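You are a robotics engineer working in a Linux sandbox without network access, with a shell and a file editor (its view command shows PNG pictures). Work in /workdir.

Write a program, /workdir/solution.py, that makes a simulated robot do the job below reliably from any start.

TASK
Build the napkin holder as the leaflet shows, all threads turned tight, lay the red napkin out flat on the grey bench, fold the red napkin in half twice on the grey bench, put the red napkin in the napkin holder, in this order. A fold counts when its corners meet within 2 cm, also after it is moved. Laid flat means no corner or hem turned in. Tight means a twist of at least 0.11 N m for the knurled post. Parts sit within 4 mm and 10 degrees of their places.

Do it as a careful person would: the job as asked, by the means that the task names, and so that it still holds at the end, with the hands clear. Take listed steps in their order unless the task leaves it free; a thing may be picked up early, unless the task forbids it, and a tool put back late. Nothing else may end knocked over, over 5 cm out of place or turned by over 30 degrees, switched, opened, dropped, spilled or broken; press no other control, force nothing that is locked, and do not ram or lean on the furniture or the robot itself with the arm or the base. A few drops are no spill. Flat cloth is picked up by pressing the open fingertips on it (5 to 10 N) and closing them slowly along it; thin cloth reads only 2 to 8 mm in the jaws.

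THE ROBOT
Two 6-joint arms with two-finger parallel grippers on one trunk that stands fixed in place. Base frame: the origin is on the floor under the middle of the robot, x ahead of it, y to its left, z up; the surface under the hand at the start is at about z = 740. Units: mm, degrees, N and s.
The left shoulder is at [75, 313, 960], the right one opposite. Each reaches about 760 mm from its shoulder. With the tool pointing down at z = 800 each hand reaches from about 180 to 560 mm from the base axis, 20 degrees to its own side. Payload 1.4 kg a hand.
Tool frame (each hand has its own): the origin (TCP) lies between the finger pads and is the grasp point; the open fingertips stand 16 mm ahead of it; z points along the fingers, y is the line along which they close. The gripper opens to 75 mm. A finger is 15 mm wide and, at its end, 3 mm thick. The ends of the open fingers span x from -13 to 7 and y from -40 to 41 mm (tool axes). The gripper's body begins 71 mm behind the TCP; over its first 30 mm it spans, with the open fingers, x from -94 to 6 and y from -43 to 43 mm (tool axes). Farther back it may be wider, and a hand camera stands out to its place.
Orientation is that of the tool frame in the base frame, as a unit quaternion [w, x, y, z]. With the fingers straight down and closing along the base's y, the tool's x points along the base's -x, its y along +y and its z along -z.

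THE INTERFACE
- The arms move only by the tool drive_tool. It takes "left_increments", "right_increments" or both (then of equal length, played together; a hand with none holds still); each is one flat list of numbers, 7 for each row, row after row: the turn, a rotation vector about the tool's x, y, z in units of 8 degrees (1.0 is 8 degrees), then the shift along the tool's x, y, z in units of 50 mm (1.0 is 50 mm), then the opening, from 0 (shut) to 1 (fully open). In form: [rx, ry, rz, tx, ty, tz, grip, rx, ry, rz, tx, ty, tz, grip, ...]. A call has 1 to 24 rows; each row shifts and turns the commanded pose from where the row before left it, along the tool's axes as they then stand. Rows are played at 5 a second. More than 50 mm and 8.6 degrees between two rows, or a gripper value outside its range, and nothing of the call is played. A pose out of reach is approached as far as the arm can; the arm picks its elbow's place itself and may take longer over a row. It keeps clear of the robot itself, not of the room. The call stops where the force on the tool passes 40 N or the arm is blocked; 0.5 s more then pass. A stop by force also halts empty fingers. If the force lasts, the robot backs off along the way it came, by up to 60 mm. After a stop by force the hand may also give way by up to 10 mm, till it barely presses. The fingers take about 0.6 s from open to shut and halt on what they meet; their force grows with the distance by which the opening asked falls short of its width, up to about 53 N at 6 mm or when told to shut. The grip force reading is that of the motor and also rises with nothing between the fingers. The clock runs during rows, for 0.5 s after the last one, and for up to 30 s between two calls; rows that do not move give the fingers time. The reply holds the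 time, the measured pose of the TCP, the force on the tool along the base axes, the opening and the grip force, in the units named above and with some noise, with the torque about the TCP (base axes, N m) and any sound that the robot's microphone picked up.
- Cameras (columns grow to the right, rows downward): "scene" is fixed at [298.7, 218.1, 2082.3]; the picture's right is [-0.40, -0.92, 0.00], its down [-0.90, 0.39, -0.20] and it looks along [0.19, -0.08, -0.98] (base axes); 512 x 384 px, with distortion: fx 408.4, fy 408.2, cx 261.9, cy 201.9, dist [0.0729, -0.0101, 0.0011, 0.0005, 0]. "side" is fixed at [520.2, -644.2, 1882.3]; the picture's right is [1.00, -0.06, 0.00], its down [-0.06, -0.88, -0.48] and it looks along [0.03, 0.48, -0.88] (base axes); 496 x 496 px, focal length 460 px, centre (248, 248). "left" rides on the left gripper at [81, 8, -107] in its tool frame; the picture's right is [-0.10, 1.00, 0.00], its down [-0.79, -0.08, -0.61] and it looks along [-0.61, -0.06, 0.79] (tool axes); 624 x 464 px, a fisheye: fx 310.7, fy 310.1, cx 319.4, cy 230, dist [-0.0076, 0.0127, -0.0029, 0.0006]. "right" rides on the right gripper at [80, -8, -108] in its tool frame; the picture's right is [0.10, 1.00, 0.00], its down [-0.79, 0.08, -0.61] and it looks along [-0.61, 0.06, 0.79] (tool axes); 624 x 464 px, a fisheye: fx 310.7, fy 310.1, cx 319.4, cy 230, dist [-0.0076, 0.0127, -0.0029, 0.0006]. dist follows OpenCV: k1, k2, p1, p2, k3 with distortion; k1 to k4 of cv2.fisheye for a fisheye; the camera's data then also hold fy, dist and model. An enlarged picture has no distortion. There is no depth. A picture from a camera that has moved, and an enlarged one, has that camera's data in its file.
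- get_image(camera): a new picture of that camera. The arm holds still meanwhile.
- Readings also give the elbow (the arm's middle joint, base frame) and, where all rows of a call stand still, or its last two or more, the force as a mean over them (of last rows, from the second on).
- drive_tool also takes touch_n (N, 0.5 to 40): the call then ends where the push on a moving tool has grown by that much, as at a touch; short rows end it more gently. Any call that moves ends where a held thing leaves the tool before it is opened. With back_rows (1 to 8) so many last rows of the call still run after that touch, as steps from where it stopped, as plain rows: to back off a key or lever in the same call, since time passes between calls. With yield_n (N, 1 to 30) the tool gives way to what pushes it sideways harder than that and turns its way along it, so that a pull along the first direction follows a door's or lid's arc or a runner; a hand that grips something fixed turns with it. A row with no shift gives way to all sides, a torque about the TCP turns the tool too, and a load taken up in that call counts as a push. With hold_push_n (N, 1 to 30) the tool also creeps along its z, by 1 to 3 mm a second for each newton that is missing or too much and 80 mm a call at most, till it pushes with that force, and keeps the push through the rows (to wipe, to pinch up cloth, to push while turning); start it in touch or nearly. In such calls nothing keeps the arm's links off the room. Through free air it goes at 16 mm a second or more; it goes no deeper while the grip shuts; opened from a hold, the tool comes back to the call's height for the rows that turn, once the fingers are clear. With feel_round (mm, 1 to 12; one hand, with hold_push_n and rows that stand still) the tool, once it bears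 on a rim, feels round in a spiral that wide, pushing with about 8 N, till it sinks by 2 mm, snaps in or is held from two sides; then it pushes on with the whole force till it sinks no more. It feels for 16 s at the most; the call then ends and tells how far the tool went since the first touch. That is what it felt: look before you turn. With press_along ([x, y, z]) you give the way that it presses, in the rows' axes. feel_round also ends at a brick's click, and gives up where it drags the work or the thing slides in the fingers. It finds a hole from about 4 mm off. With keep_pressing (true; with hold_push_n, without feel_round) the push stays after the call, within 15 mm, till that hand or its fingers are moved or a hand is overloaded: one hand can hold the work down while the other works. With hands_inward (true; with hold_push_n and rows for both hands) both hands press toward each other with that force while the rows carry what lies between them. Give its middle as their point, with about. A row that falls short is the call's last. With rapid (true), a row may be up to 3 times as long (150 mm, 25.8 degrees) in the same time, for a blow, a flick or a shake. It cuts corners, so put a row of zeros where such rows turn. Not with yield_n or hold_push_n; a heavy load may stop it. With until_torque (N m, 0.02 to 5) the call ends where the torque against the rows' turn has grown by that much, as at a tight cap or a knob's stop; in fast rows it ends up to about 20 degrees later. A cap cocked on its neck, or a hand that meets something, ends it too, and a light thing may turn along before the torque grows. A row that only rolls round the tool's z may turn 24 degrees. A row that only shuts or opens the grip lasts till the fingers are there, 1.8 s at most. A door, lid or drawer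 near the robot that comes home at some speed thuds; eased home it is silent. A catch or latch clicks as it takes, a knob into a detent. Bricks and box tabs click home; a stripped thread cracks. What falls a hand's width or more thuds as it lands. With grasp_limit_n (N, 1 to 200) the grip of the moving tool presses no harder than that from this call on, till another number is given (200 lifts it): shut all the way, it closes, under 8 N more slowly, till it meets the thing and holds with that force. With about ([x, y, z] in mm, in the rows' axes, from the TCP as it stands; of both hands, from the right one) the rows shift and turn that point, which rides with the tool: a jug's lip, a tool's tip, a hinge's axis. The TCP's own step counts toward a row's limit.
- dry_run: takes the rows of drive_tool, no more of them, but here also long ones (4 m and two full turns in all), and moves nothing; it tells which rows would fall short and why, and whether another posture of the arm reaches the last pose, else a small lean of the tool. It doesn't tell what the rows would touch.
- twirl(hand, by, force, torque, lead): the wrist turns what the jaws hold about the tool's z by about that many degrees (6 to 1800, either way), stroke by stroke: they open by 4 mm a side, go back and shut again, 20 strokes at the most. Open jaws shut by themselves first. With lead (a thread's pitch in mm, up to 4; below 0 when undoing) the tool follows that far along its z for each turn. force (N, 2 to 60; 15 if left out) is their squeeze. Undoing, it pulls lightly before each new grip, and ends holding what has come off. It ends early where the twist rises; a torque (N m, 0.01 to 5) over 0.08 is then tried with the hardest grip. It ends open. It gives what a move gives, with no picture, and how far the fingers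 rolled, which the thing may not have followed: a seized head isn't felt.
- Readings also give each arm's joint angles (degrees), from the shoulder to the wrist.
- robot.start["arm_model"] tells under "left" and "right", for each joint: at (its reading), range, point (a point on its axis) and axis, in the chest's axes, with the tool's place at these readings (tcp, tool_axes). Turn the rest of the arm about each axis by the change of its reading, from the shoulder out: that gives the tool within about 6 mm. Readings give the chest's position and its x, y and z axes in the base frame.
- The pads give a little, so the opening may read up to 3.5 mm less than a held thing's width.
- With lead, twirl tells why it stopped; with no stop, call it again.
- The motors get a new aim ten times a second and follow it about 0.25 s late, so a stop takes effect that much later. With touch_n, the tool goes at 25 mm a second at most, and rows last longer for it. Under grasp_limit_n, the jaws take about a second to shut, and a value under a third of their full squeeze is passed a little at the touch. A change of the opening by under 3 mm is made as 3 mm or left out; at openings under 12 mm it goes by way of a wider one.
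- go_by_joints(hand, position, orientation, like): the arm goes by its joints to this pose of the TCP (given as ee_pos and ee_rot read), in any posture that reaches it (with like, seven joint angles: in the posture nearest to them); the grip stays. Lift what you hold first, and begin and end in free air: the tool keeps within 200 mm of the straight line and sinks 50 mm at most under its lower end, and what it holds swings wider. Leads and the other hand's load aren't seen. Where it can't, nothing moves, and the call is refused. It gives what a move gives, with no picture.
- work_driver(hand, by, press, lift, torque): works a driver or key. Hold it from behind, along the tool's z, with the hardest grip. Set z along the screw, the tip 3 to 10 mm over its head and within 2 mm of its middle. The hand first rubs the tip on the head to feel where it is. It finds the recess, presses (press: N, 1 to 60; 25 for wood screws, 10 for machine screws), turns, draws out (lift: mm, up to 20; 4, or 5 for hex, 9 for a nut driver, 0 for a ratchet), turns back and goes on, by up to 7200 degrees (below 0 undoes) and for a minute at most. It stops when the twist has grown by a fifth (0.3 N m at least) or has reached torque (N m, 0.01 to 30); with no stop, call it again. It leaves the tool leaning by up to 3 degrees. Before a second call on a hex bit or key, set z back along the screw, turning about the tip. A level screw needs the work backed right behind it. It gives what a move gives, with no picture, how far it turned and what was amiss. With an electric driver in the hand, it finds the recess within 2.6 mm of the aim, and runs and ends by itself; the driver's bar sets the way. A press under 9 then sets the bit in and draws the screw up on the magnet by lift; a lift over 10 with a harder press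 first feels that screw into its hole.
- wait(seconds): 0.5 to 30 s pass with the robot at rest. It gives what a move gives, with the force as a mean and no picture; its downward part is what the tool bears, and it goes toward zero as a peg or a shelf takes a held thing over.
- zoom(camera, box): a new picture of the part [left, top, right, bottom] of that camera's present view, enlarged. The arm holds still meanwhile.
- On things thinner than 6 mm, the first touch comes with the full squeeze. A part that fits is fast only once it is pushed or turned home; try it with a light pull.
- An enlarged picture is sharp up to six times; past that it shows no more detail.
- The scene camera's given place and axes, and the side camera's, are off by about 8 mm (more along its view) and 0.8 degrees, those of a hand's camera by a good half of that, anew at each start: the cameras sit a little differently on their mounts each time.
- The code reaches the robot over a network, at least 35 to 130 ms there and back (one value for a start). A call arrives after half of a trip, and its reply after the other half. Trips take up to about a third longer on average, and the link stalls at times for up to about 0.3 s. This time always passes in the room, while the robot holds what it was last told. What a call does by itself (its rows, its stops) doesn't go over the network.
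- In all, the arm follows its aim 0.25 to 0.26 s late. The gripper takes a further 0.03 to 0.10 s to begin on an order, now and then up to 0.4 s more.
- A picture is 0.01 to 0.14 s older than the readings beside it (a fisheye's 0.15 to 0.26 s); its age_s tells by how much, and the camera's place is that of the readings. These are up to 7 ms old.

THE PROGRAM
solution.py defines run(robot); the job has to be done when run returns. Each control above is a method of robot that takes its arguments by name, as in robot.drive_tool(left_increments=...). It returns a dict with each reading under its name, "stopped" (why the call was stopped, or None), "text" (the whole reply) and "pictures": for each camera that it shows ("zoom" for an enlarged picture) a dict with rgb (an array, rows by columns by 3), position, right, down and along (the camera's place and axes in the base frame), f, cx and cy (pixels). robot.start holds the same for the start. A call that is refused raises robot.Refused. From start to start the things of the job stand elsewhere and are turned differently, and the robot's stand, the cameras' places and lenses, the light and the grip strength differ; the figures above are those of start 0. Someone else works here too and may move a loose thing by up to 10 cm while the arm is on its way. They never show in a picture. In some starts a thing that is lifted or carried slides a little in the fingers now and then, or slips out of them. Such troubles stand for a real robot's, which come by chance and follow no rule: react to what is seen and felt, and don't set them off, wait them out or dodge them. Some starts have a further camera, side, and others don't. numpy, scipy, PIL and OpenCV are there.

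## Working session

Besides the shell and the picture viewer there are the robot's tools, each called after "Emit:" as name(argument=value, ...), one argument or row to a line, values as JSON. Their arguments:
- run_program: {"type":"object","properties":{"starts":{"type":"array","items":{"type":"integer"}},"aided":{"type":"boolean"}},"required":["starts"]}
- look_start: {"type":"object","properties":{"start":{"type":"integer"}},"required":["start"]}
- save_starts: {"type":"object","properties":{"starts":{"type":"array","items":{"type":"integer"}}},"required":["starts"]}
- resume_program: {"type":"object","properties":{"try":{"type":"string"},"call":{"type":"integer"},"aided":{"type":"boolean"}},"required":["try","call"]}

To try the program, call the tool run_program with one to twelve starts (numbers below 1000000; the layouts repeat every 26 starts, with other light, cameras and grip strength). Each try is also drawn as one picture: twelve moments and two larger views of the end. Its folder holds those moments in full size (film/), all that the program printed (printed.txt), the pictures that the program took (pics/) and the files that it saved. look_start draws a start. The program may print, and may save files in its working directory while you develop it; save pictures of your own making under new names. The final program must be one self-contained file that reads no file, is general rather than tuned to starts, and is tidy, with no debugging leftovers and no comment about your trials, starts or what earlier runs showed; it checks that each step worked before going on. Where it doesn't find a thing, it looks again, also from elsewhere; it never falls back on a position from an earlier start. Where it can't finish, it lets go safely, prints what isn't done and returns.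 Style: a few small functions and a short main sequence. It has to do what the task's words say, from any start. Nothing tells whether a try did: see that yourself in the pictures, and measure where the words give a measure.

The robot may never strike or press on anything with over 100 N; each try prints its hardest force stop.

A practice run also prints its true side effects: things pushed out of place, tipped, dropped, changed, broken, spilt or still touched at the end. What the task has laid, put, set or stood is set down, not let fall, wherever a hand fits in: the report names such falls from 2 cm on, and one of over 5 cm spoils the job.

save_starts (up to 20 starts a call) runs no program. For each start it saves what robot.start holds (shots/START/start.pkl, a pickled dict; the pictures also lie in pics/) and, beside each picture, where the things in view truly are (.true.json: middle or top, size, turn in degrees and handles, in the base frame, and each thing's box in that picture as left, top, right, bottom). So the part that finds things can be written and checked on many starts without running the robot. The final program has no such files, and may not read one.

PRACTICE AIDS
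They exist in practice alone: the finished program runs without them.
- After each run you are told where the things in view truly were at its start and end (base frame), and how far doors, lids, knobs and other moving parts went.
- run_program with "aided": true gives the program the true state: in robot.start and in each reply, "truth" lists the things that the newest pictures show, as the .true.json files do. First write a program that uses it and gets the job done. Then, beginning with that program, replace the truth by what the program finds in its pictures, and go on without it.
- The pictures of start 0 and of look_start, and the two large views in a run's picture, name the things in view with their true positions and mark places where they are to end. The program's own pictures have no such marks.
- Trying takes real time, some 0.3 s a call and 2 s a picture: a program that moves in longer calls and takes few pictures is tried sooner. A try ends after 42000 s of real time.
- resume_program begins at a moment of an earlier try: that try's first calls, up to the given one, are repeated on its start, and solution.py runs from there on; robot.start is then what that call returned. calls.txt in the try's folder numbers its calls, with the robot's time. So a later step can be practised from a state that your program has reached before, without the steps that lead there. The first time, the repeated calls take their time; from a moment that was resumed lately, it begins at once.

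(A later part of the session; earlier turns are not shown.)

View /workdir/dev/a.png

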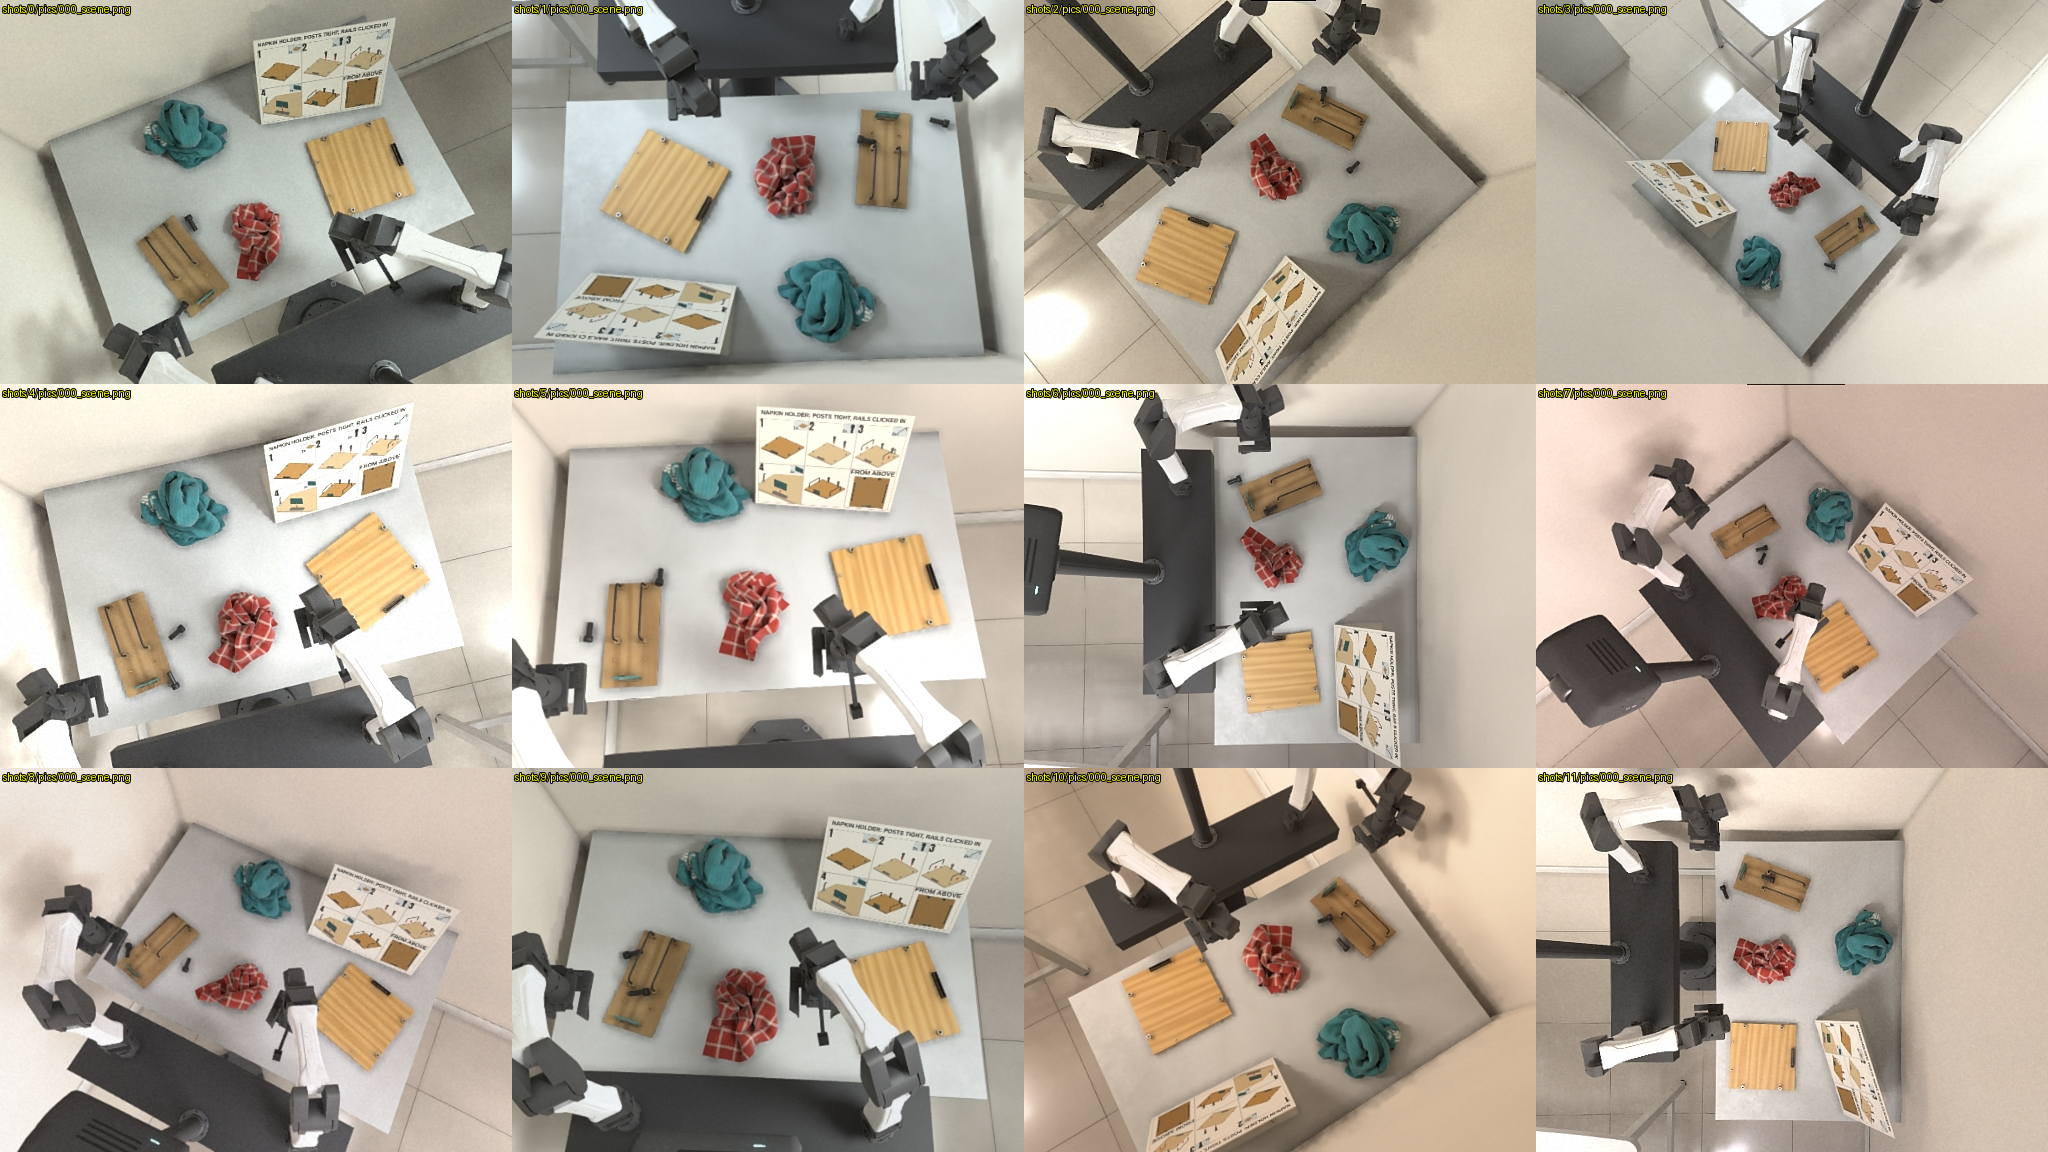

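View /workdir/dev/b.png

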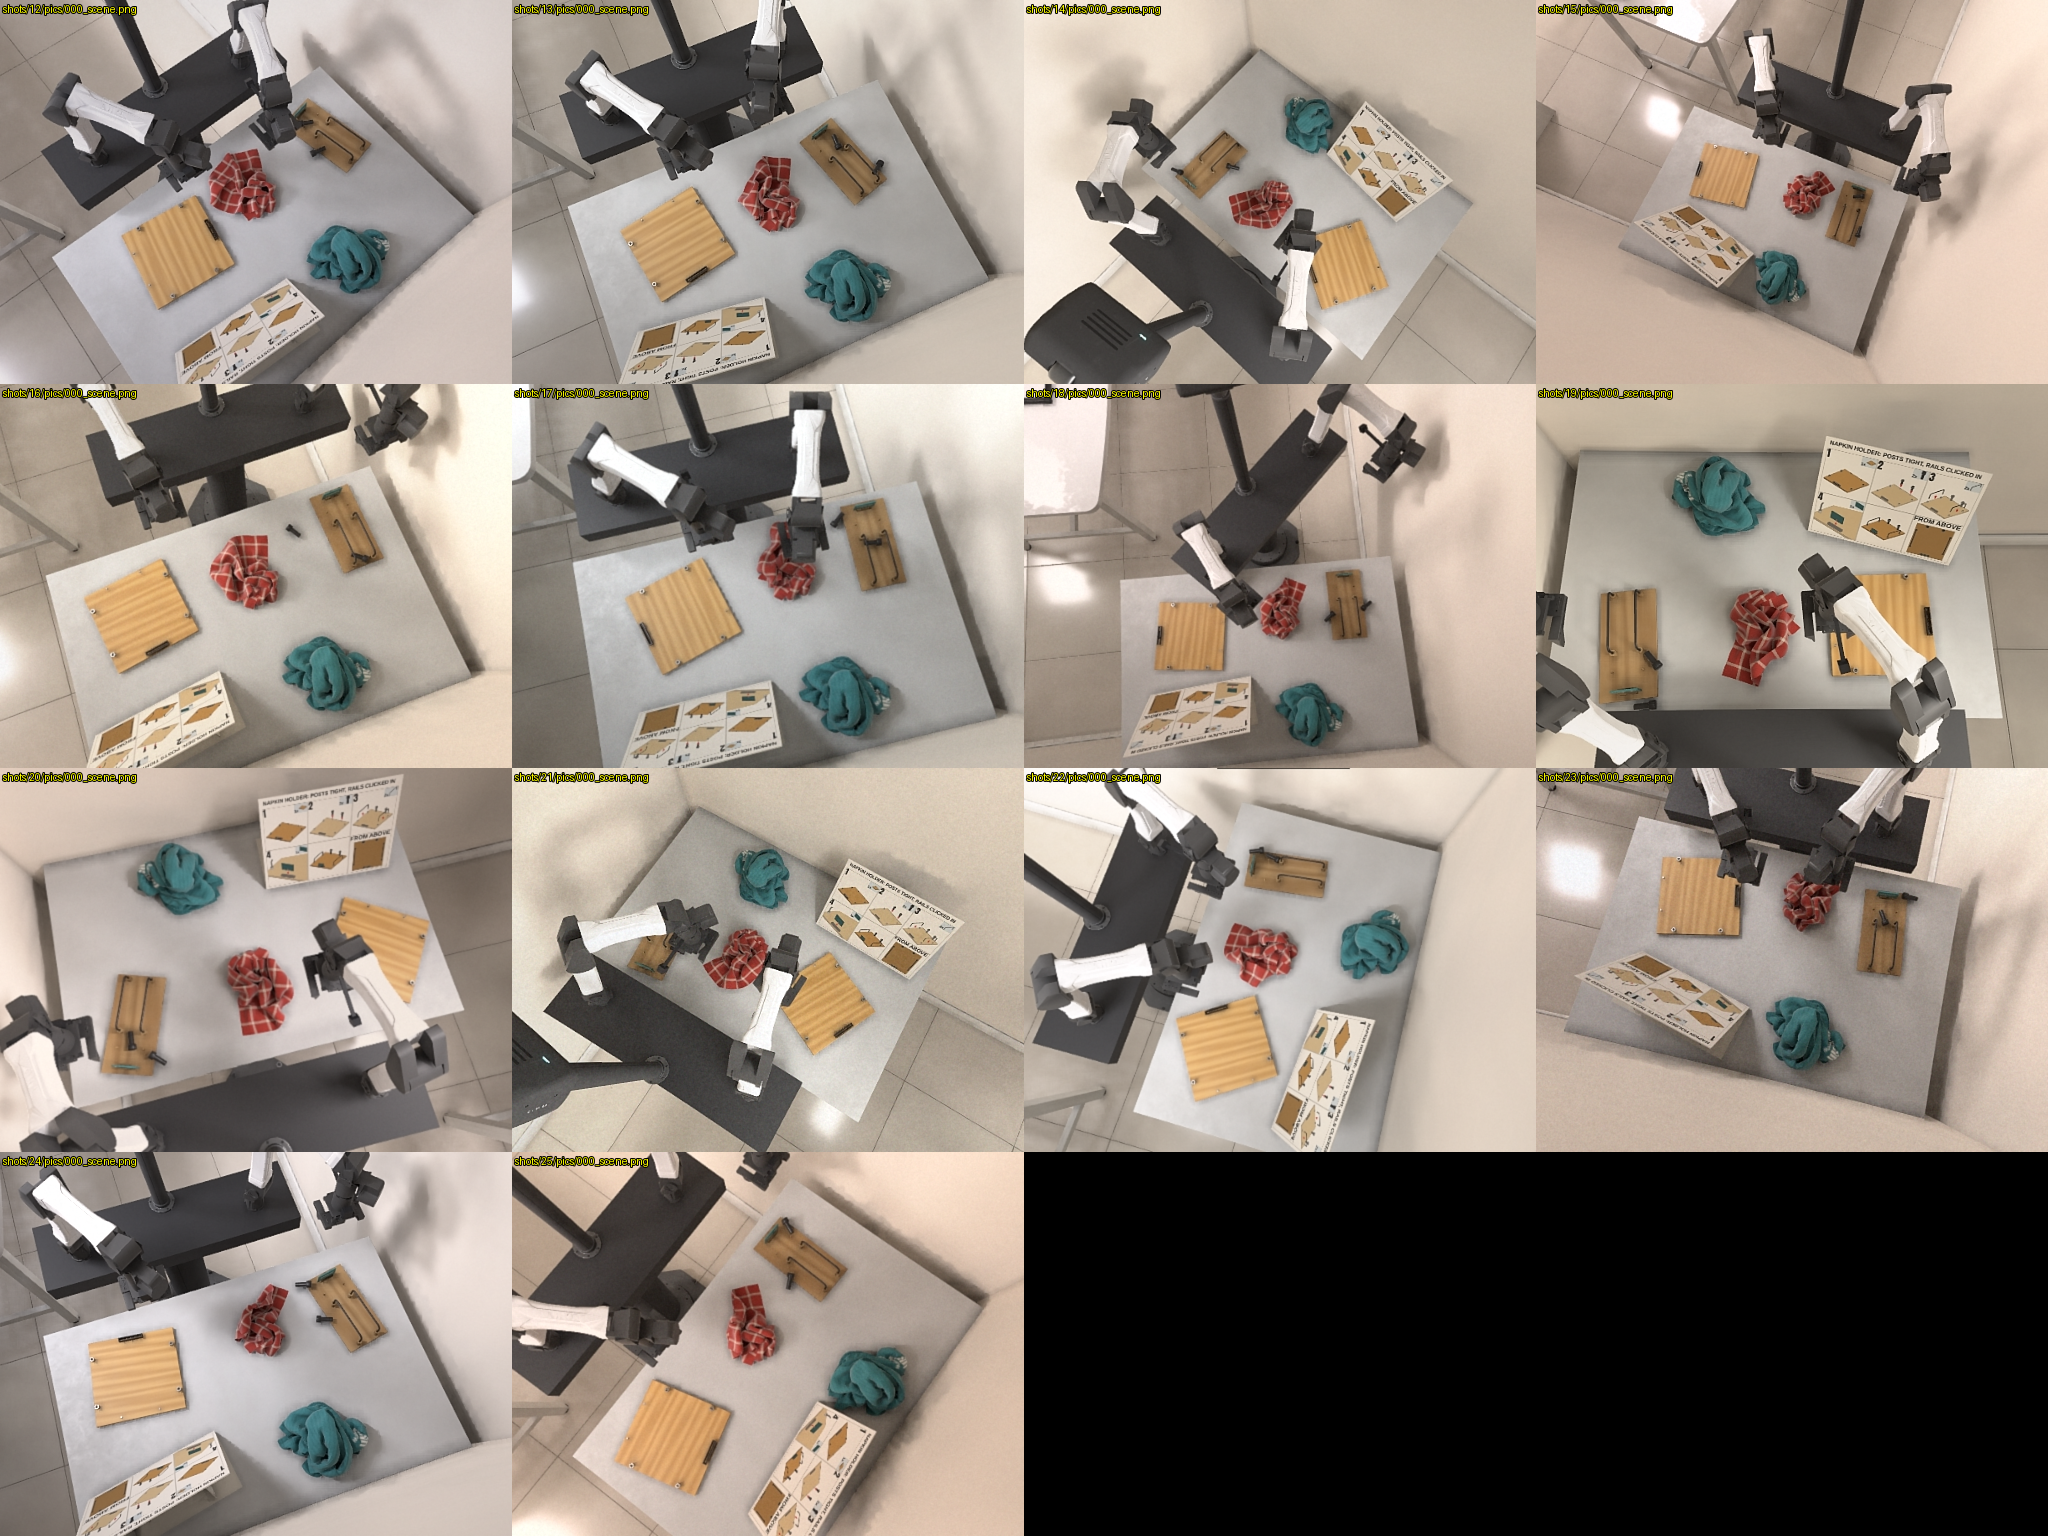

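```bash
cd /workdir && cat > solution.py <<'E'
import numpy as np, pickle
def run(robot):
    print([a for a in dir(robot) if not a.startswith('__')])
    r=robot.zoom(camera='scene',box=[250,10,410,130])
    print({k:(v if k!='pictures' else {c:{a:(b if a!='rgb' else b.shape) for a,b in p.items()} for c,p in v.items()}) for k,v in r.items()})
    robot.zoom(camera='scene',box=[255,40,335,100])
    robot.zoom(camera='scene',box=[320,20,400,80])
    robot.zoom(camera='scene',box=[255,70,335,130])
    robot.zoom(camera='scene',box=[320,60,400,120])
    robot.zoom(camera='scene',box=[290,110,430,220])
    robot.zoom(camera='scene',box=[110,205,260,325])
    robot.zoom(camera='side',box=[155,85,285,175])
    robot.zoom(camera='side',box=[175,260,315,400])
    robot.zoom(camera='left',box=[180,140,380,340])
    robot.zoom(camera='left',box=[270,150,350,220])
    robot.zoom(camera='right',box=[90,160,170,280])
    r=robot.drive_tool(left_increments=[0,0,0,0,0,-0.2,1])
    print({k:(v if k!='pictures' else list(v)) for k,v in r.items()})
E
```

```text
(no output)
```

Emit:
run_program(
  starts=[0],
  aided=true,
)

```text
start 0: the program ran to its end; ended at 3 s after 13 calls; force stops 0; side effects: none; picture: runs/003_start0/film.png
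truly, at the start (base frame, mm): napkin holder middle [537.0, -248.0, 752.0], turned -5.0 degrees; name plate middle [352.0, 384.0, 769.0], turned -74.0 degrees; wire rail middle [519.0, 466.0, 778.0], turned -74.0 degrees; knurled post middle [588.0, 343.0, 751.0], turned -77.0 degrees; wire rail middle [538.0, 399.0, 778.0], turned -74.0 degrees; knurled post middle [347.0, 472.0, 757.0], turned 119.0 degrees; red napkin middle [464.0, 161.0, 760.0], its own corners [[499.0, 186.0, 740.0], [564.0, 106.0, 744.0], [428.0, 88.0, 741.0], [367.0, 278.0, 741.0]], 23% lying open; grey bench top [648.0, 80.0, 740.0], turned -90.0 degrees; napkin holder top [537.0, -248.0, 752.0], turned -5.0 degrees; rail board middle [476.0, 418.0, 755.0], turned -74.0 degrees
truly, at the end (base frame, mm): napkin holder middle [537.0, -248.0, 752.0], turned -5.0 degrees; name plate middle [352.0, 384.0, 769.0], turned -74.0 degrees; wire rail middle [519.0, 466.0, 778.0], turned -74.0 degrees; knurled post middle [588.0, 343.0, 751.0], turned -77.0 degrees; wire rail middle [538.0, 399.0, 778.0], turned -74.0 degrees; knurled post middle [347.0, 472.0, 757.0], turned 119.0 degrees; red napkin middle [464.0, 161.0, 760.0], its own corners [[499.0, 186.0, 740.0], [564.0, 106.0, 744.0], [428.0, 88.0, 741.0], [367.0, 278.0, 741.0]], 23% lying open; grey bench top [648.0, 80.0, 740.0], turned -90.0 degrees; napkin holder top [537.0, -248.0, 752.0], turned -5.0 degrees; rail board middle [476.0, 418.0, 755.0], turned -74.0 degrees
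, -233.0, 1213.1]\nleft joints allow a turn about the tool's z of: [80.0, -170.0]\nchest position: [0.0, -0.1, 959.9]\nchest axes: [[1.0, 0.0, 0.0], [0.0, 1.0, 0.0], [0.0, 0.0, 1.0]]", 'time': 2.5, 'left_ee_pos': [238.4, 491.4, 967.4], 'left_ee_rot': [-0.006, -0.002, 1.0, 0.003], 'left_wrist_force': [-3.4, -3.6, -3.2], 'left_moment': [0.08, -0.03, 0.04], 'left_grip_width': 75.0, 'left_grasp_force': 0.1, 'left_joint angles': [-40.3, 5.0, 0.0, 102.4, 72.9, 90.7, -40.1], 'left_elbow': [92.8, 327.8, 1222.7], 'right_ee_pos': [267.8, -57.9, 986.5], 'right_ee_rot': [0.003, 0.0, 1.0, 0.0], 'right_wrist_force': [-0.4, 0.2, 0.3], 'right_moment': [0.03, -0.03, 0.0], 'right_grip_width': 75.0, 'right_grasp_force': 0.0, 'right_joint angles': [44.0, 16.9, 0.0, 83.6, 79.3, 90.2, 44.0], 'right_elbow': [130.0, -233.0, 1213.1], "left joints allow a turn about the tool's z of": [80.0, -170.0], 'chest position': [0.0, -0.1, 959.9], 'chest axes': [[1.0, 0.0, 0.0], [0.0, 1.0, 0.0], [0.0, 0.0, 1.0]], 'truth': [{'name': 'napkin holder', 'centre': [537.0, -248.0, 752.0], 'size': [284.0, 284.0, 25.0], 'yaw': -5.0, 'tilt': 0, 'foot_top_z': [740.0, 765.0]}, {'name': 'name plate', 'centre': [352.0, 384.0, 769.0], 'size': [70.0, 4.0, 40.0], 'yaw': -74.0, 'tilt': 0, 'foot_top_z': [749.0, 789.0]}, {'name': 'wire rail', 'centre': [519.0, 466.0, 778.0], 'size': [6.0, 168.0, 59.0], 'yaw': -74.0, 'tilt': 0, 'foot_top_z': [749.0, 808.0]}, {'name': 'knurled post', 'centre': [588.0, 343.0, 751.0], 'size': [25.0, 25.0, 56.0], 'yaw': -77.0, 'tilt': 84, 'foot_top_z': [731.0, 771.0]}, {'name': 'wire rail', 'centre': [538.0, 399.0, 778.0], 'size': [6.0, 168.0, 59.0], 'yaw': -74.0, 'tilt': 0, 'foot_top_z': [749.0, 808.0]}, {'name': 'knurled post', 'centre': [347.0, 472.0, 757.0], 'size': [25.0, 25.0, 56.0], 'yaw': 119.0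, 'tilt': 71, 'foot_top_z': [736.0, 778.0]}, {'name': 'red napkin', 'centre': [464.0, 161.0, 760.0], 'corners': [[367.0, 278.0, 741.0], [331.0, 215.0, 753.0], [498.0, 66.0, 756.0], [585.0, 175.0, 751.0]], 'top_z': 808.0, 'own_corners': [[499.0, 186.0, 740.0], [564.0, 106.0, 744.0], [428.0, 88.0, 741.0], [367.0, 278.0, 741.0]], 'lies_open': 0.23}, {'name': 'grey bench', 'top': [648.0, 80.0, 740.0], 'size': [1190.0, 790.0], 'yaw': -90.0}, {'name': 'napkin holder', 'top': [537.0, -248.0, 752.0], 'size': [244.0, 244.0], 'yaw': -5.0}, {'name': 'rail board', 'centre': [476.0, 418.0, 755.0], 'size': [150.0, 300.0, 31.0], 'yaw': -74.0, 'tilt': 0, 'foot_top_z': [740.0, 771.0]}], 'pictures': []}
```

```bash
cd /workdir; ls -R runs/003_start0 | head -70; head -c 3500 runs/003_start0/printed.txt; cat runs/003_start0/calls.txt
```

```text
runs/003_start0:
calls.txt
film
film.png
pics
printed.txt
solution.py

runs/003_start0/film:
00_0s.png
01_0s.png
02_0s.png
03_0s.png
04_0s.png
05_0s.png
06_3s.png
07_3s.png
08_3s.png
09_3s.png
10_3s.png
11_3s.png

runs/003_start0/pics:
000_left.json
000_left.png
000_right.json
000_right.png
000_scene.json
000_scene.png
000_side.json
000_side.png
001_zoom.json
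001_zoom.png
002_zoom.json
002_zoom.png
003_zoom.json
003_zoom.png
004_zoom.json
004_zoom.png
005_zoom.json
005_zoom.png
006_zoom.json
006_zoom.png
007_zoom.json
007_zoom.png
008_zoom.json
008_zoom.png
009_zoom.json
009_zoom.png
010_zoom.json
010_zoom.png
011_zoom.json
011_zoom.png
012_zoom.json
012_zoom.png
['Refused', '_answer', '_n', 'start']
{'stopped': None, 'text': '3.23 times; it has an f, cx and cy of its own', '3.23 times; it has an f, cx and cy of its own': '', 'truth': [{'name': 'napkin holder', 'centre': [537.0, -248.0, 752.0], 'size': [284.0, 284.0, 25.0], 'yaw': -5.0, 'tilt': 0, 'foot_top_z': [740.0, 765.0]}, {'name': 'name plate', 'centre': [352.0, 384.0, 769.0], 'size': [70.0, 4.0, 40.0], 'yaw': -74.0, 'tilt': 0, 'foot_top_z': [749.0, 789.0]}, {'name': 'wire rail', 'centre': [519.0, 466.0, 778.0], 'size': [6.0, 168.0, 59.0], 'yaw': -74.0, 'tilt': 0, 'foot_top_z': [749.0, 808.0]}, {'name': 'knurled post', 'centre': [588.0, 343.0, 751.0], 'size': [25.0, 25.0, 56.0], 'yaw': -77.0, 'tilt': 84, 'foot_top_z': [731.0, 771.0]}, {'name': 'wire rail', 'centre': [538.0, 399.0, 778.0], 'size': [6.0, 168.0, 59.0], 'yaw': -74.0, 'tilt': 0, 'foot_top_z': [749.0, 808.0]}, {'name': 'knurled post', 'centre': [347.0, 472.0, 757.0], 'size': [25.0, 25.0, 56.0], 'yaw': 119.0, 'tilt': 71, 'foot_top_z': [736.0, 778.0]}, {'name': 'red napkin', 'centre': [464.0, 161.0, 760.0], 'corners': [[367.0, 278.0, 741.0], [331.0, 215.0, 753.0], [498.0, 66.0, 756.0], [585.0, 175.0, 751.0]], 'top_z': 808.0, 'own_corners': [[499.0, 186.0, 740.0], [564.0, 106.0, 744.0], [428.0, 88.0, 741.0], [367.0, 278.0, 741.0]], 'lies_open': 0.23}, {'name': 'grey bench', 'top': [648.0, 80.0, 740.0], 'size': [1190.0, 790.0], 'yaw': -90.0}, {'name': 'napkin holder', 'top': [537.0, -248.0, 752.0], 'size': [244.0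, 244.0], 'yaw': -5.0}, {'name': 'rail board', 'centre': [476.0, 418.0, 755.0], 'size': [150.0, 300.0, 31.0], 'yaw': -74.0, 'tilt': 0, 'foot_top_z': [740.0, 771.0]}], 'pictures': {'zoom': {'position': array([ 298.7,  218.1, 2082.3]), 'right': array([-0.3965, -0.918 ,  0.    ]), 'down': array([-0.8987,  0.3882, -0.2039]), 'along': array([ 0.1872, -0.0808, -0.979 ]), 'f': 1320.7, 'cx': 38.5, 'cy': 613.2, 'age_s': 0.026, 'rgb': (384, 512, 3)}}}
{'stopped': None, 'text': "time: 2.5\nleft_ee_pos: [238.4, 491.4, 967.4]\nleft_ee_rot: [-0.006, -0.002, 1.0, 0.003]\nleft_wrist_force: [-3.4, -3.6, -3.2]\nleft_moment: [0.08, -0.03, 0.04]\nleft_grip_width: 75.0\nleft_grasp_force: 0.1\nleft_joint angles: [-40.3, 5.0, 0.0, 102.4, 72.9, 90.7, -40.1]\nleft_elbow: [92.8, 327.8, 1222.7]\nright_ee_pos: [267.8, -57.9, 986.5]\nright_ee_rot: [0.003, 0.0, 1.0, 0.0]\nright_wrist_force: [-0.4, 0.2, 0.3]\nright_moment: [0.03, -0.03, 0.0]\nright_grip_width: 75.0\nright_grasp_force: 0.0\nright_joint angles: [44.0, 16.9, 0.0, 83.6, 79.3, 90.2, 44.0]\nright_elbow: [130.0, -233.0, 1213.1]\nleft joints allow a turn about the tool's z of: [80.0, -170.0]\nchest position: [0.0, -0.1, 959.9]\nchest axes: [[1.0, 0.0, 0.0], [0.0, 1.0, 0.0], [0.0, 0.0, 1.0]]", 'time': 2.5, 'left_ee_pos': [238.4, 491.4, 967.4], 'left_ee_rot': [-0.006, -0.002, 1.0, 0.003], 'left_wrist_force': [-3.4, -3.6, -3.2], 'left_moment': [0.08, -0.03, 0.04], 'left_grip_width': 75.0, 'left_grasp_force': 0.1, 'left_joint angles': [-40.3, 5.0, 0.0, 102.4, 72.9, 90.7, -40.1], 'left_elbow': [92.8, 327.8, 1222.7], 'right_ee_pos': [267.8, -57.9, 986.5], 'right_ee_rot': [0.003, 0.0, 1.0, 0.0], 'right_wrist_force': [-0.4, 0.2, 0.3], 'right_moment': [0.03, -0.03, 0.0], 'right_grip_width': 75.0, 'right_grasp_force': 0.0, 'right_joint angles': [44.0,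 16.9, 0.0, 83.6, 79.3, 90.2, 44.0], 'right_elbow': [130.0, -233.0, 1213.1], "left joints allow a turn about the tool's z of": [80.0, -170.0], 'chest position': [0.0, -0.1, 959.9], 'chest axes': [[1.0, 0.0, 0.1 0.1 s zoom
2 0.2 s zoom
3 0.3 s zoom
4 0.5 s zoom
5 0.8 s zoom
6 0.9 s zoom
7 1.0 s zoom
8 1.2 s zoom
9 1.3 s zoom
10 1.4 s zoom
11 1.6 s zoom
12 1.7 s zoom
13 2.5 s drive_tool
```

```bash
cd /workdir && python3 dev/mont.py dev/a.png 3 1.3 runs/003_start0/pics/00[1-6]_zoom.png; python3 dev/mont.py dev/b.png 3 1.1 runs/003_start0/pics/00[7-9]_zoom.png runs/003_start0/pics/01*_zoom.png
```

```text
(no output)
```

View /workdir/dev/a.png

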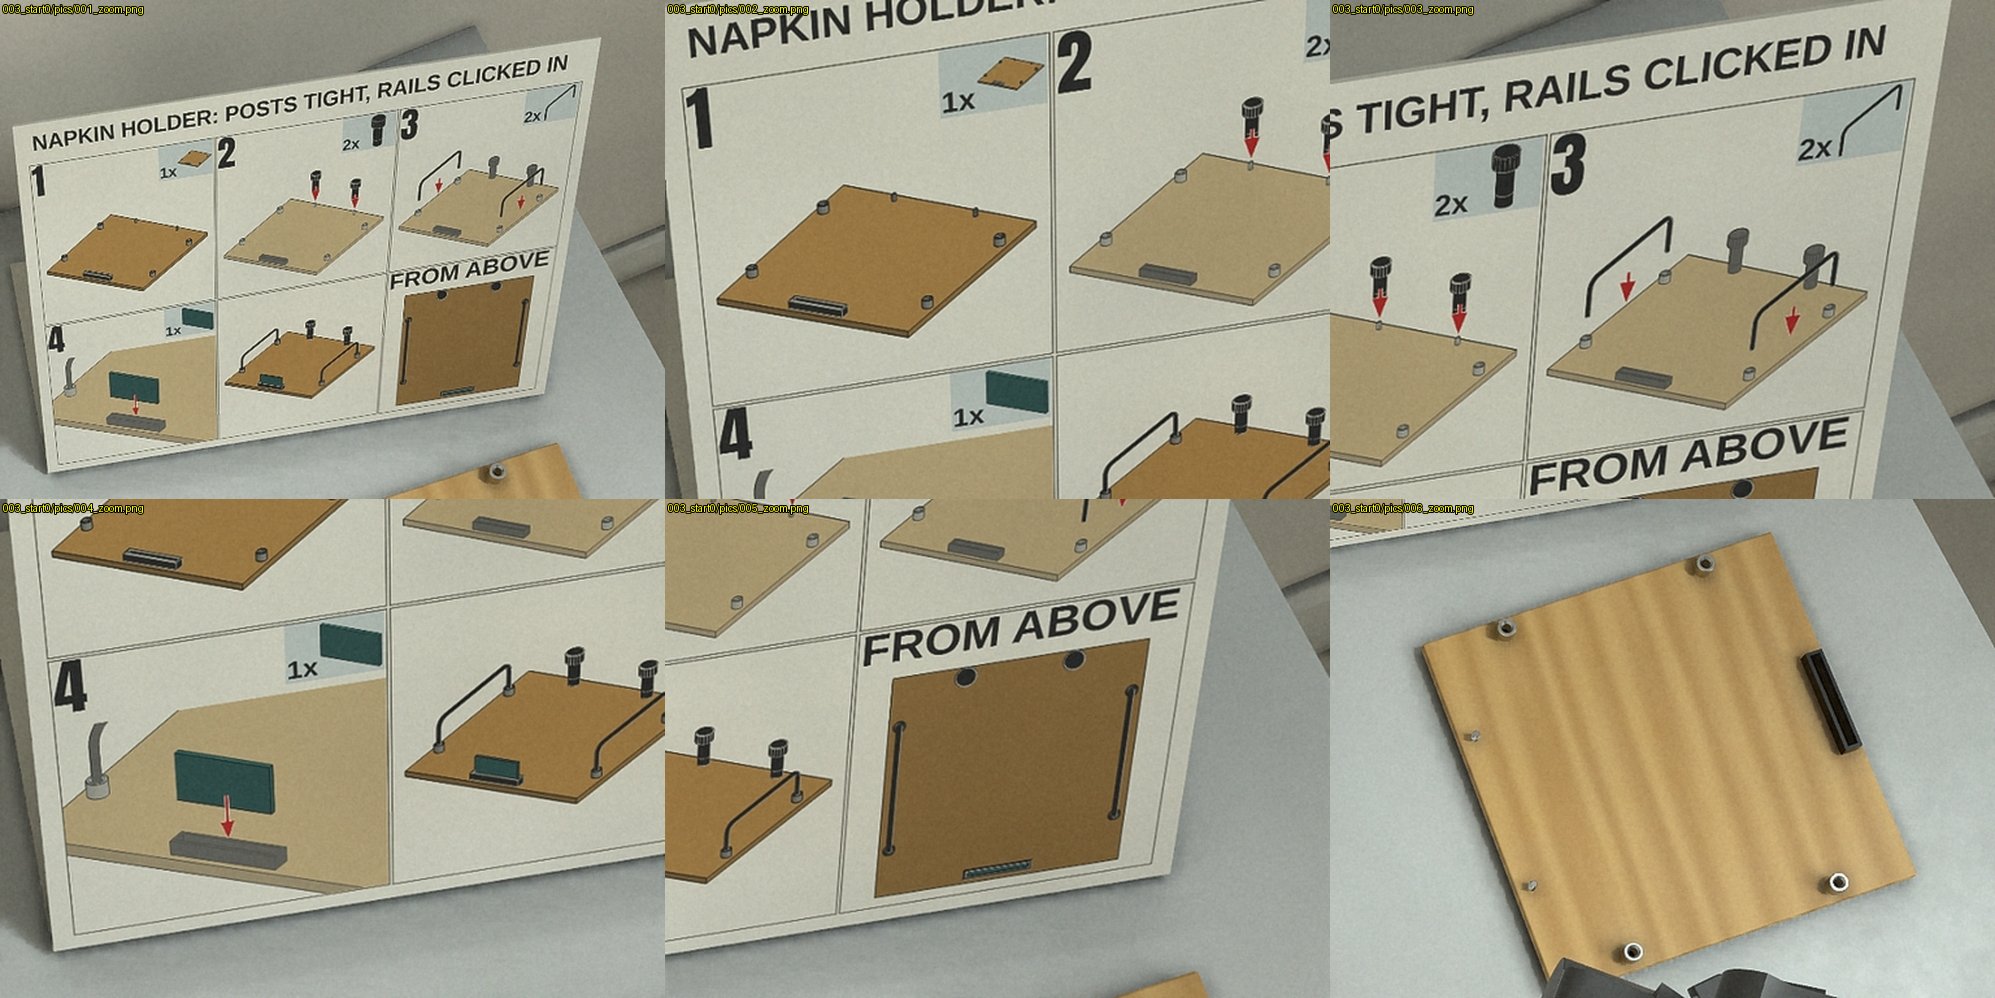

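View /workdir/dev/b.png

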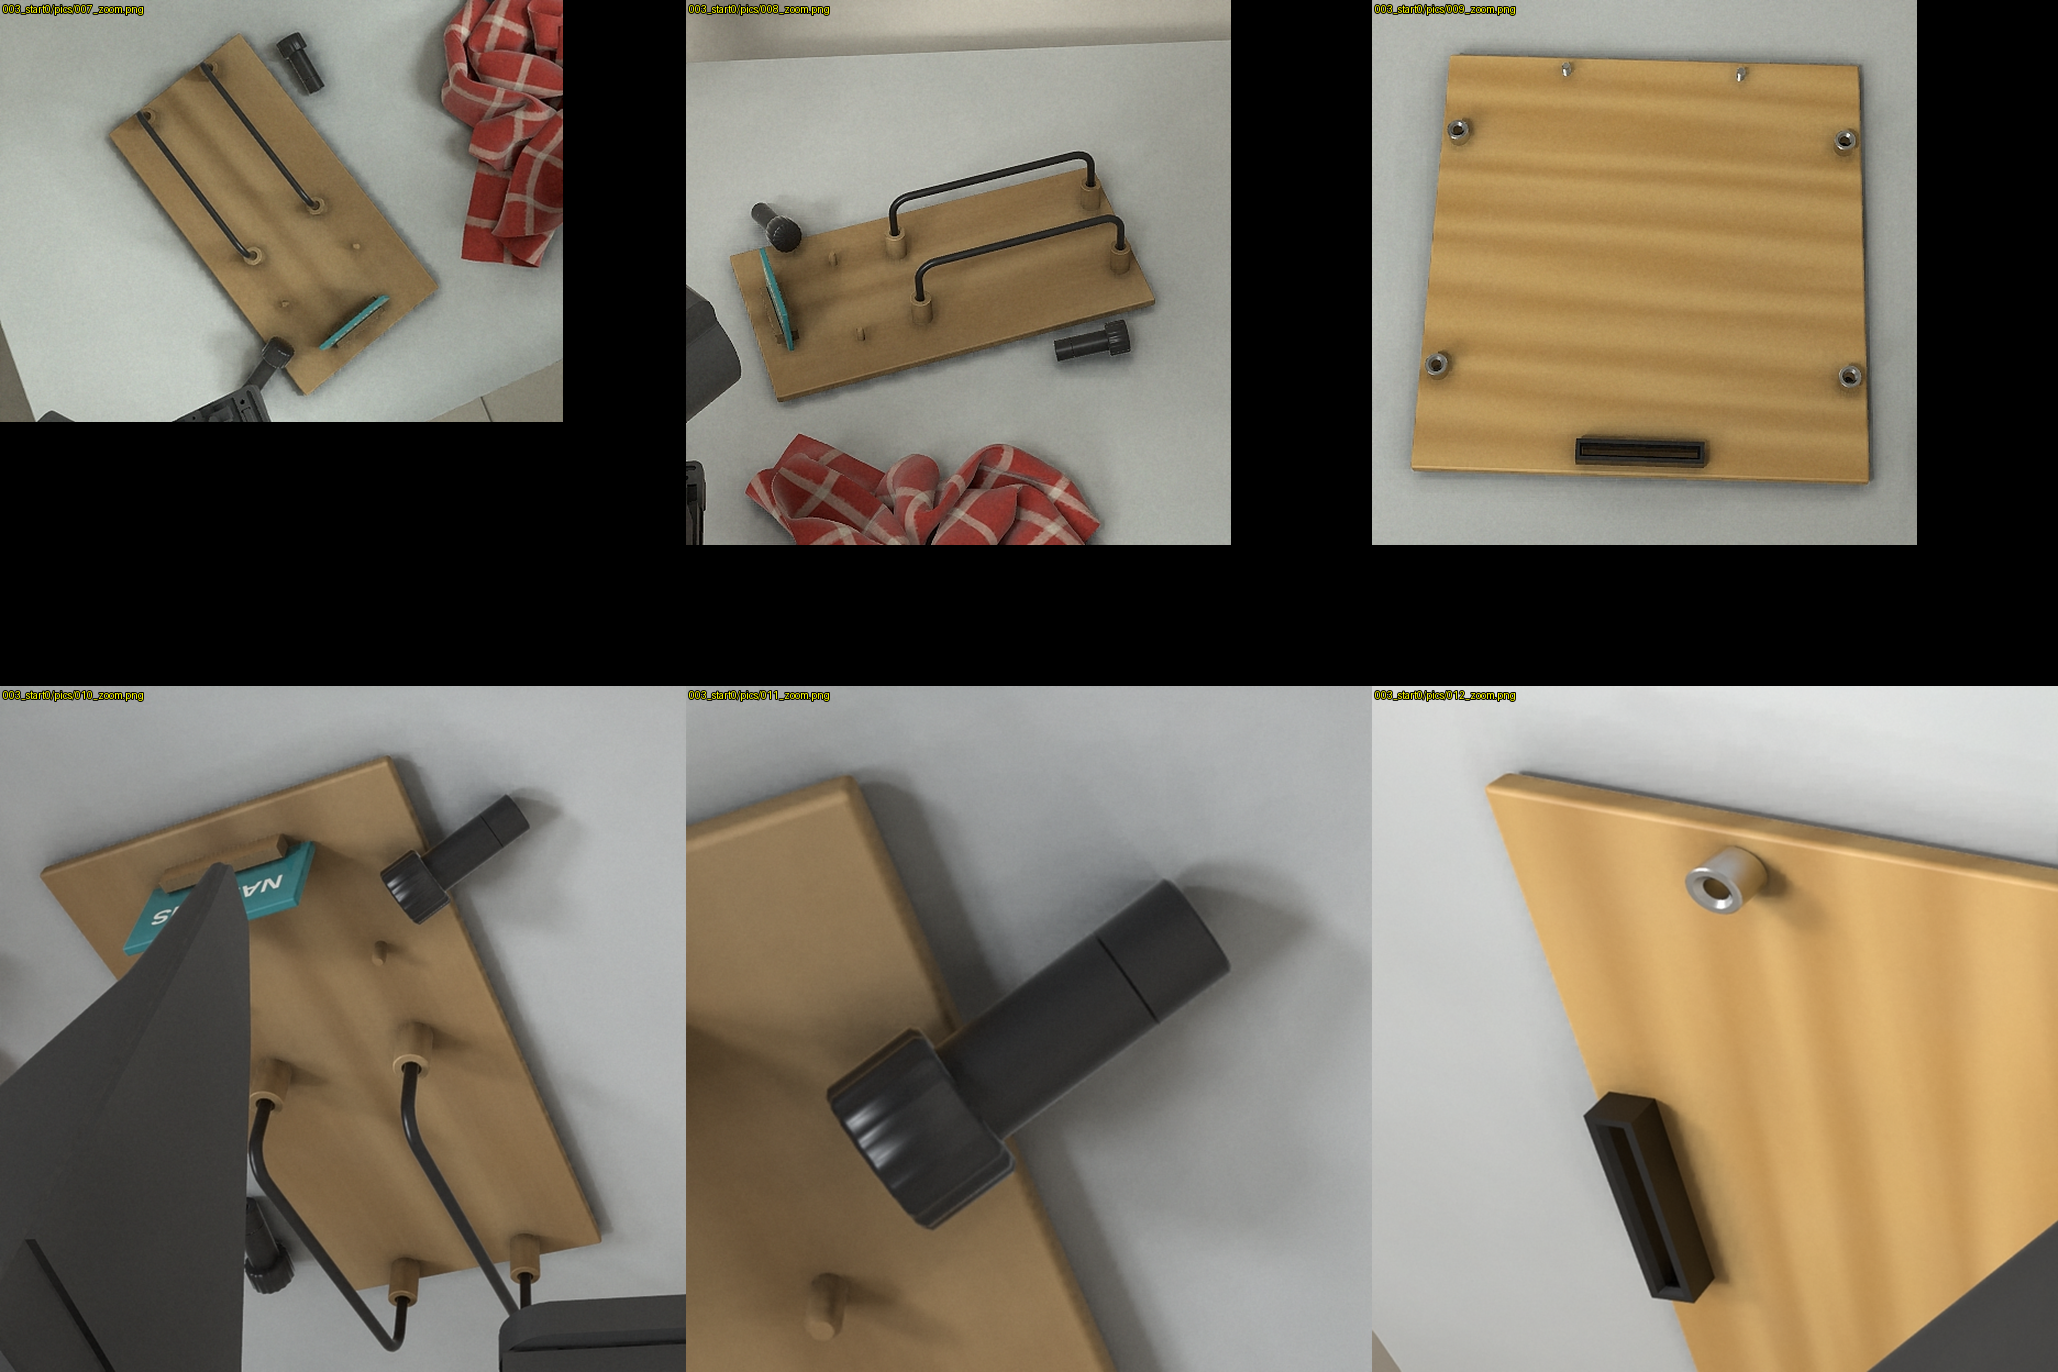

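```bash
cd /workdir
cat > solution.py <<'E'
import numpy as np, pickle, time, os
from scipy.spatial.transform import Rotation as Rot
def q2R(q): return Rot.from_quat([q[1],q[2],q[3],q[0]]).as_matrix()
def down(yaw):
    return Rot.from_euler('z',yaw,degrees=True).as_matrix()@np.diag([-1.,1,-1])
class Arm:
    def __init__(s,robot,h):
        s.robot,s.h=robot,h; s.read(robot.start); s.cp,s.cR=s.p.copy(),s.R.copy(); s.g=1
    def read(s,r):
        s.p=np.array(r[s.h+'_ee_pos']); s.R=q2R(r[s.h+'_ee_rot']); s.r=r
    def rows(s,p,R,n=None,g=None):
        g=s.g if g is None else g
        rv=Rot.from_matrix(s.cR.T@R).as_rotvec()
        n=n or int(max(1,np.ceil(np.linalg.norm(p-s.cp)/45),np.ceil(np.degrees(np.linalg.norm(rv))/8)))
        out=[];Rc=s.cR
        for i in range(n):
            out+=list(np.degrees(rv)/n/8)+list(Rc.T@(p-s.cp)/n/50)+[g]
            Rc=Rc@Rot.from_rotvec(rv/n).as_matrix()
        s.cp,s.cR,s.g=np.array(p,float),R,g
        return [float(x) for x in out]
    def go(s,p,R=None,n=None,g=None,**k):
        t=time.time()
        R=s.cR if R is None else R
        r=s.robot.drive_tool(**{s.h+'_increments':s.rows(np.array(p,float),R,n,g)},**k); s.read(r)
        print(s.h,'t',r['time'],'real %.2f'%(time.time()-t),'cmd',s.cp.round(1),'err',(s.p-s.cp).round(1),'rot',np.degrees(Rot.from_matrix(s.R@s.cR.T).as_rotvec()).round(1),'F',r[s.h+'_wrist_force'],r[s.h+'_joint angles'],r['stopped'])
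        return r
def run(robot):
    print(os.getcwd(),os.cpu_count())
    a=Arm(robot,'right'); log=[]
    for p,y in [([400,-250,950],0),([450,-250,900],0),([450,-250,900],40),([450,-250,900],-40),([450,-250,900],-80),([520,-200,860],0),([350,-300,860],0),([350,-150,860],30)]:
        r=a.go(p,down(y))
        t=time.time(); im=robot.get_image(camera='right'); print('img',time.time()-t)
        log.append((r,im))
    for d in [[0,0,0],[1,0,0],[1,0,0],[1,0,0],[1,0,0],[-1,0,0],[-1,0,0],[-1,0,0],[-1,0,0],[-1,0,0],[-1,0,0],[0,1,0],[0,1,0],[0,1,0],[0,1,0],[0,-1,0],[0,-1,0],[0,-1,0],[0,-1,0],[0,0,1],[0,0,1],[0,0,1],[0,0,1],[0,0,-1],[0,0,-1],[0,0,-1],[0,0,-1]]:
        a.go(a.cp+np.array(d)*2)
    r=a.go([350,-30,790],down(0),g=0)
    r=a.go([350,-30,740],touch_n=4); print(r['text'])
    a.go(a.cp); a.go(a.cp+[0,0,10]); a.go(a.cp+[0,0,40])
    im=robot.get_image(camera='right')
    print(robot.dry_run(right_increments=[0,0,0,-8,0,0,1])['text'])
    print(robot.dry_run(right_increments=[0,0,20,0,0,0,1])['text'])
    t=time.time(); r=robot.wait(seconds=5); print(time.time()-t, r['text'])
    pickle.dump(log,open('log.pkl','wb'))
E
```

```text
(no output)
```

Emit:
run_program(
  starts=[0],
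)

```text
start 0: the program ran to its end; ended at 50 s after 52 calls; force stops 0; side effects: none; picture: runs/004_start0/film.png
truly, at the start (base frame, mm): napkin holder middle [537.0, -248.0, 752.0], turned -5.0 degrees; name plate middle [352.0, 384.0, 769.0], turned -74.0 degrees; wire rail middle [519.0, 466.0, 778.0], turned -74.0 degrees; knurled post middle [588.0, 343.0, 751.0], turned -77.0 degrees; wire rail middle [538.0, 399.0, 778.0], turned -74.0 degrees; knurled post middle [347.0, 472.0, 757.0], turned 119.0 degrees; red napkin middle [464.0, 161.0, 760.0], its own corners [[499.0, 186.0, 740.0], [564.0, 106.0, 744.0], [428.0, 88.0, 741.0], [367.0, 278.0, 741.0]], 23% lying open; grey bench top [648.0, 80.0, 740.0], turned -90.0 degrees; napkin holder top [537.0, -248.0, 752.0], turned -5.0 degrees; rail board middle [476.0, 418.0, 755.0], turned -74.0 degrees
truly, at the end (base frame, mm): napkin holder middle [537.0, -248.0, 752.0], turned -5.0 degrees; name plate middle [352.0, 384.0, 769.0], turned -74.0 degrees; wire rail middle [519.0, 466.0, 778.0], turned -74.0 degrees; knurled post middle [588.0, 343.0, 751.0], turned -77.0 degrees; wire rail middle [538.0, 399.0, 778.0], turned -74.0 degrees; knurled post middle [347.0, 472.0, 757.0], turned 119.0 degrees; red napkin middle [464.0, 161.0, 760.0], its own corners [[499.0, 186.0, 740.0], [564.0, 106.0, 744.0], [428.0, 88.0, 741.0], [367.0, 278.0, 741.0]], 23% lying open; grey bench top [648.0, 80.0, 740.0], turned -90.0 degrees; napkin holder top [537.0, -248.0, 752.0], turned -5.0 degrees; rail board middle [476.0, 418.0, 755.0], turned -74.0 degrees
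 tool got
time: 41.0
left_ee_pos: [238.6, 491.3, 958.8]
left_ee_rot: [-0.004, -0.002, 1.0, 0.004]
left_wrist_force: [0.2, 0.6, 0.5]
left_moment: [0.03, -0.05, 0.0]
left_grip_width: 75.0
left_grasp_force: 0.0
left_joint angles: [-40.3, 5.0, 0.0, 104.3, 70.7, 90.7, -40.1]
left_elbow: [92.8, 327.8, 1222.7]
right_ee_pos: [349.8, -30.4, 783.0]
right_ee_rot: [-0.001, -0.002, 1.0, 0.001]
right_wrist_force: [0.9, 0.9, -2.1]
right_moment: [-0.01, -0.04, 0.06]
right_grip_width: 0.0
right_grasp_force: 37.4
right_joint angles: [38.9, 45.5, 0.0, 87.1, 47.4, 89.9, 38.7]
right_elbow: [222.0, -168.7, 1145.0]
right joints allow a turn about the tool's z of: [80.0, -160.0]
chest position: [0.0, -0.1, 959.9]
chest axes: [[1.0, 0.0, 0.0], [0.0, 1.0, 0.0], [0.0, 0.0, 1.0]]
stopped in row 1 (right hand): the force on the tool changed by as much as was asked; the commanded pose now lies on the row's line, as far along as the tool got
right t 41.8 real 0.43 cmd [350. -30. 740.] err [-0.7 -1.  42.3] rot [0.  0.2 0.2] F [1.4, 0.7, -0.7] [38.8, 45.5, 0.0, 87.3, 47.3, 89.9, 38.7] None
right t 42.6 real 0.44 cmd [350. -30. 750.] err [-2.3 -2.  39.5] rot [-0.1  0.3  0.2] F [2.1, 1.8, -1.5] [38.9, 44.6, 0.0, 87.2, 48.6, 89.9, 38.7] None
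right t 43.5 real 0.60 cmd [350. -30. 790.] err [-1.  -0.7 42.7] rot [0.1 0.1 0.2] F [5.1, 3.0, -1.5] [38.9, 40.7, 0.0, 83.3, 56.1, 89.9, 38.7] None
right hand would fall short: row 1 (row 1: joint 4 at its end (1 is at the shoulder); short by 286.0 mm and 0.0 degrees; no clear posture reaches the last pose from here)
right hand would fall short: row 1 (row 1: joint 6 at its end (1 is at the shoulder); short by 2.0 mm and 79.0 degrees; no clear posture reaches the last pose from here)
3.037492036819458 time: 49.5
left_ee_pos: [238.6, 491.3, 958.8]
left_ee_rot: [-0.004, -0.002, 1.0, 0.004]
left_wrist_force: [-0.6, 0.5, 0.0]
left_mean force: [0.07, -0.03, -0.01]
left_moment: [0.0, -0.02, -0.03]
left_grip_width: 75.0
left_grasp_force: 0.1
left_joint angles: [-40.3, 5.0, 0.0, 104.3, 70.7, 90.7, -40.1]
left_elbow: [92.8, 327.8, 1222.7]
right_ee_pos: [349.5, -30.4, 832.3]
right_ee_rot: [-0.001, -0.002, 1.0, 0.001]
right_wrist_force: [-0.5, 1.0, -0.3]
right_mean force: [0.7, 0.23, -0.53]
right_moment: [0.06, -0.02, 0.05]
right_grip_width: 0.0
right_grasp_force: 36.9
right_joint angles: [38.9, 40.7, 0.0, 83.3, 55.9, 89.9, 38.7]
right_elbow: [210.0, -179.1, 1160.0]
chest position: [0.0, -0.1, 959.9]
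chest axes: [[1.0, 0.0, 0.0], [0.0, 1.0, 0.0], [0.0, 0.0, 1.0]]
```

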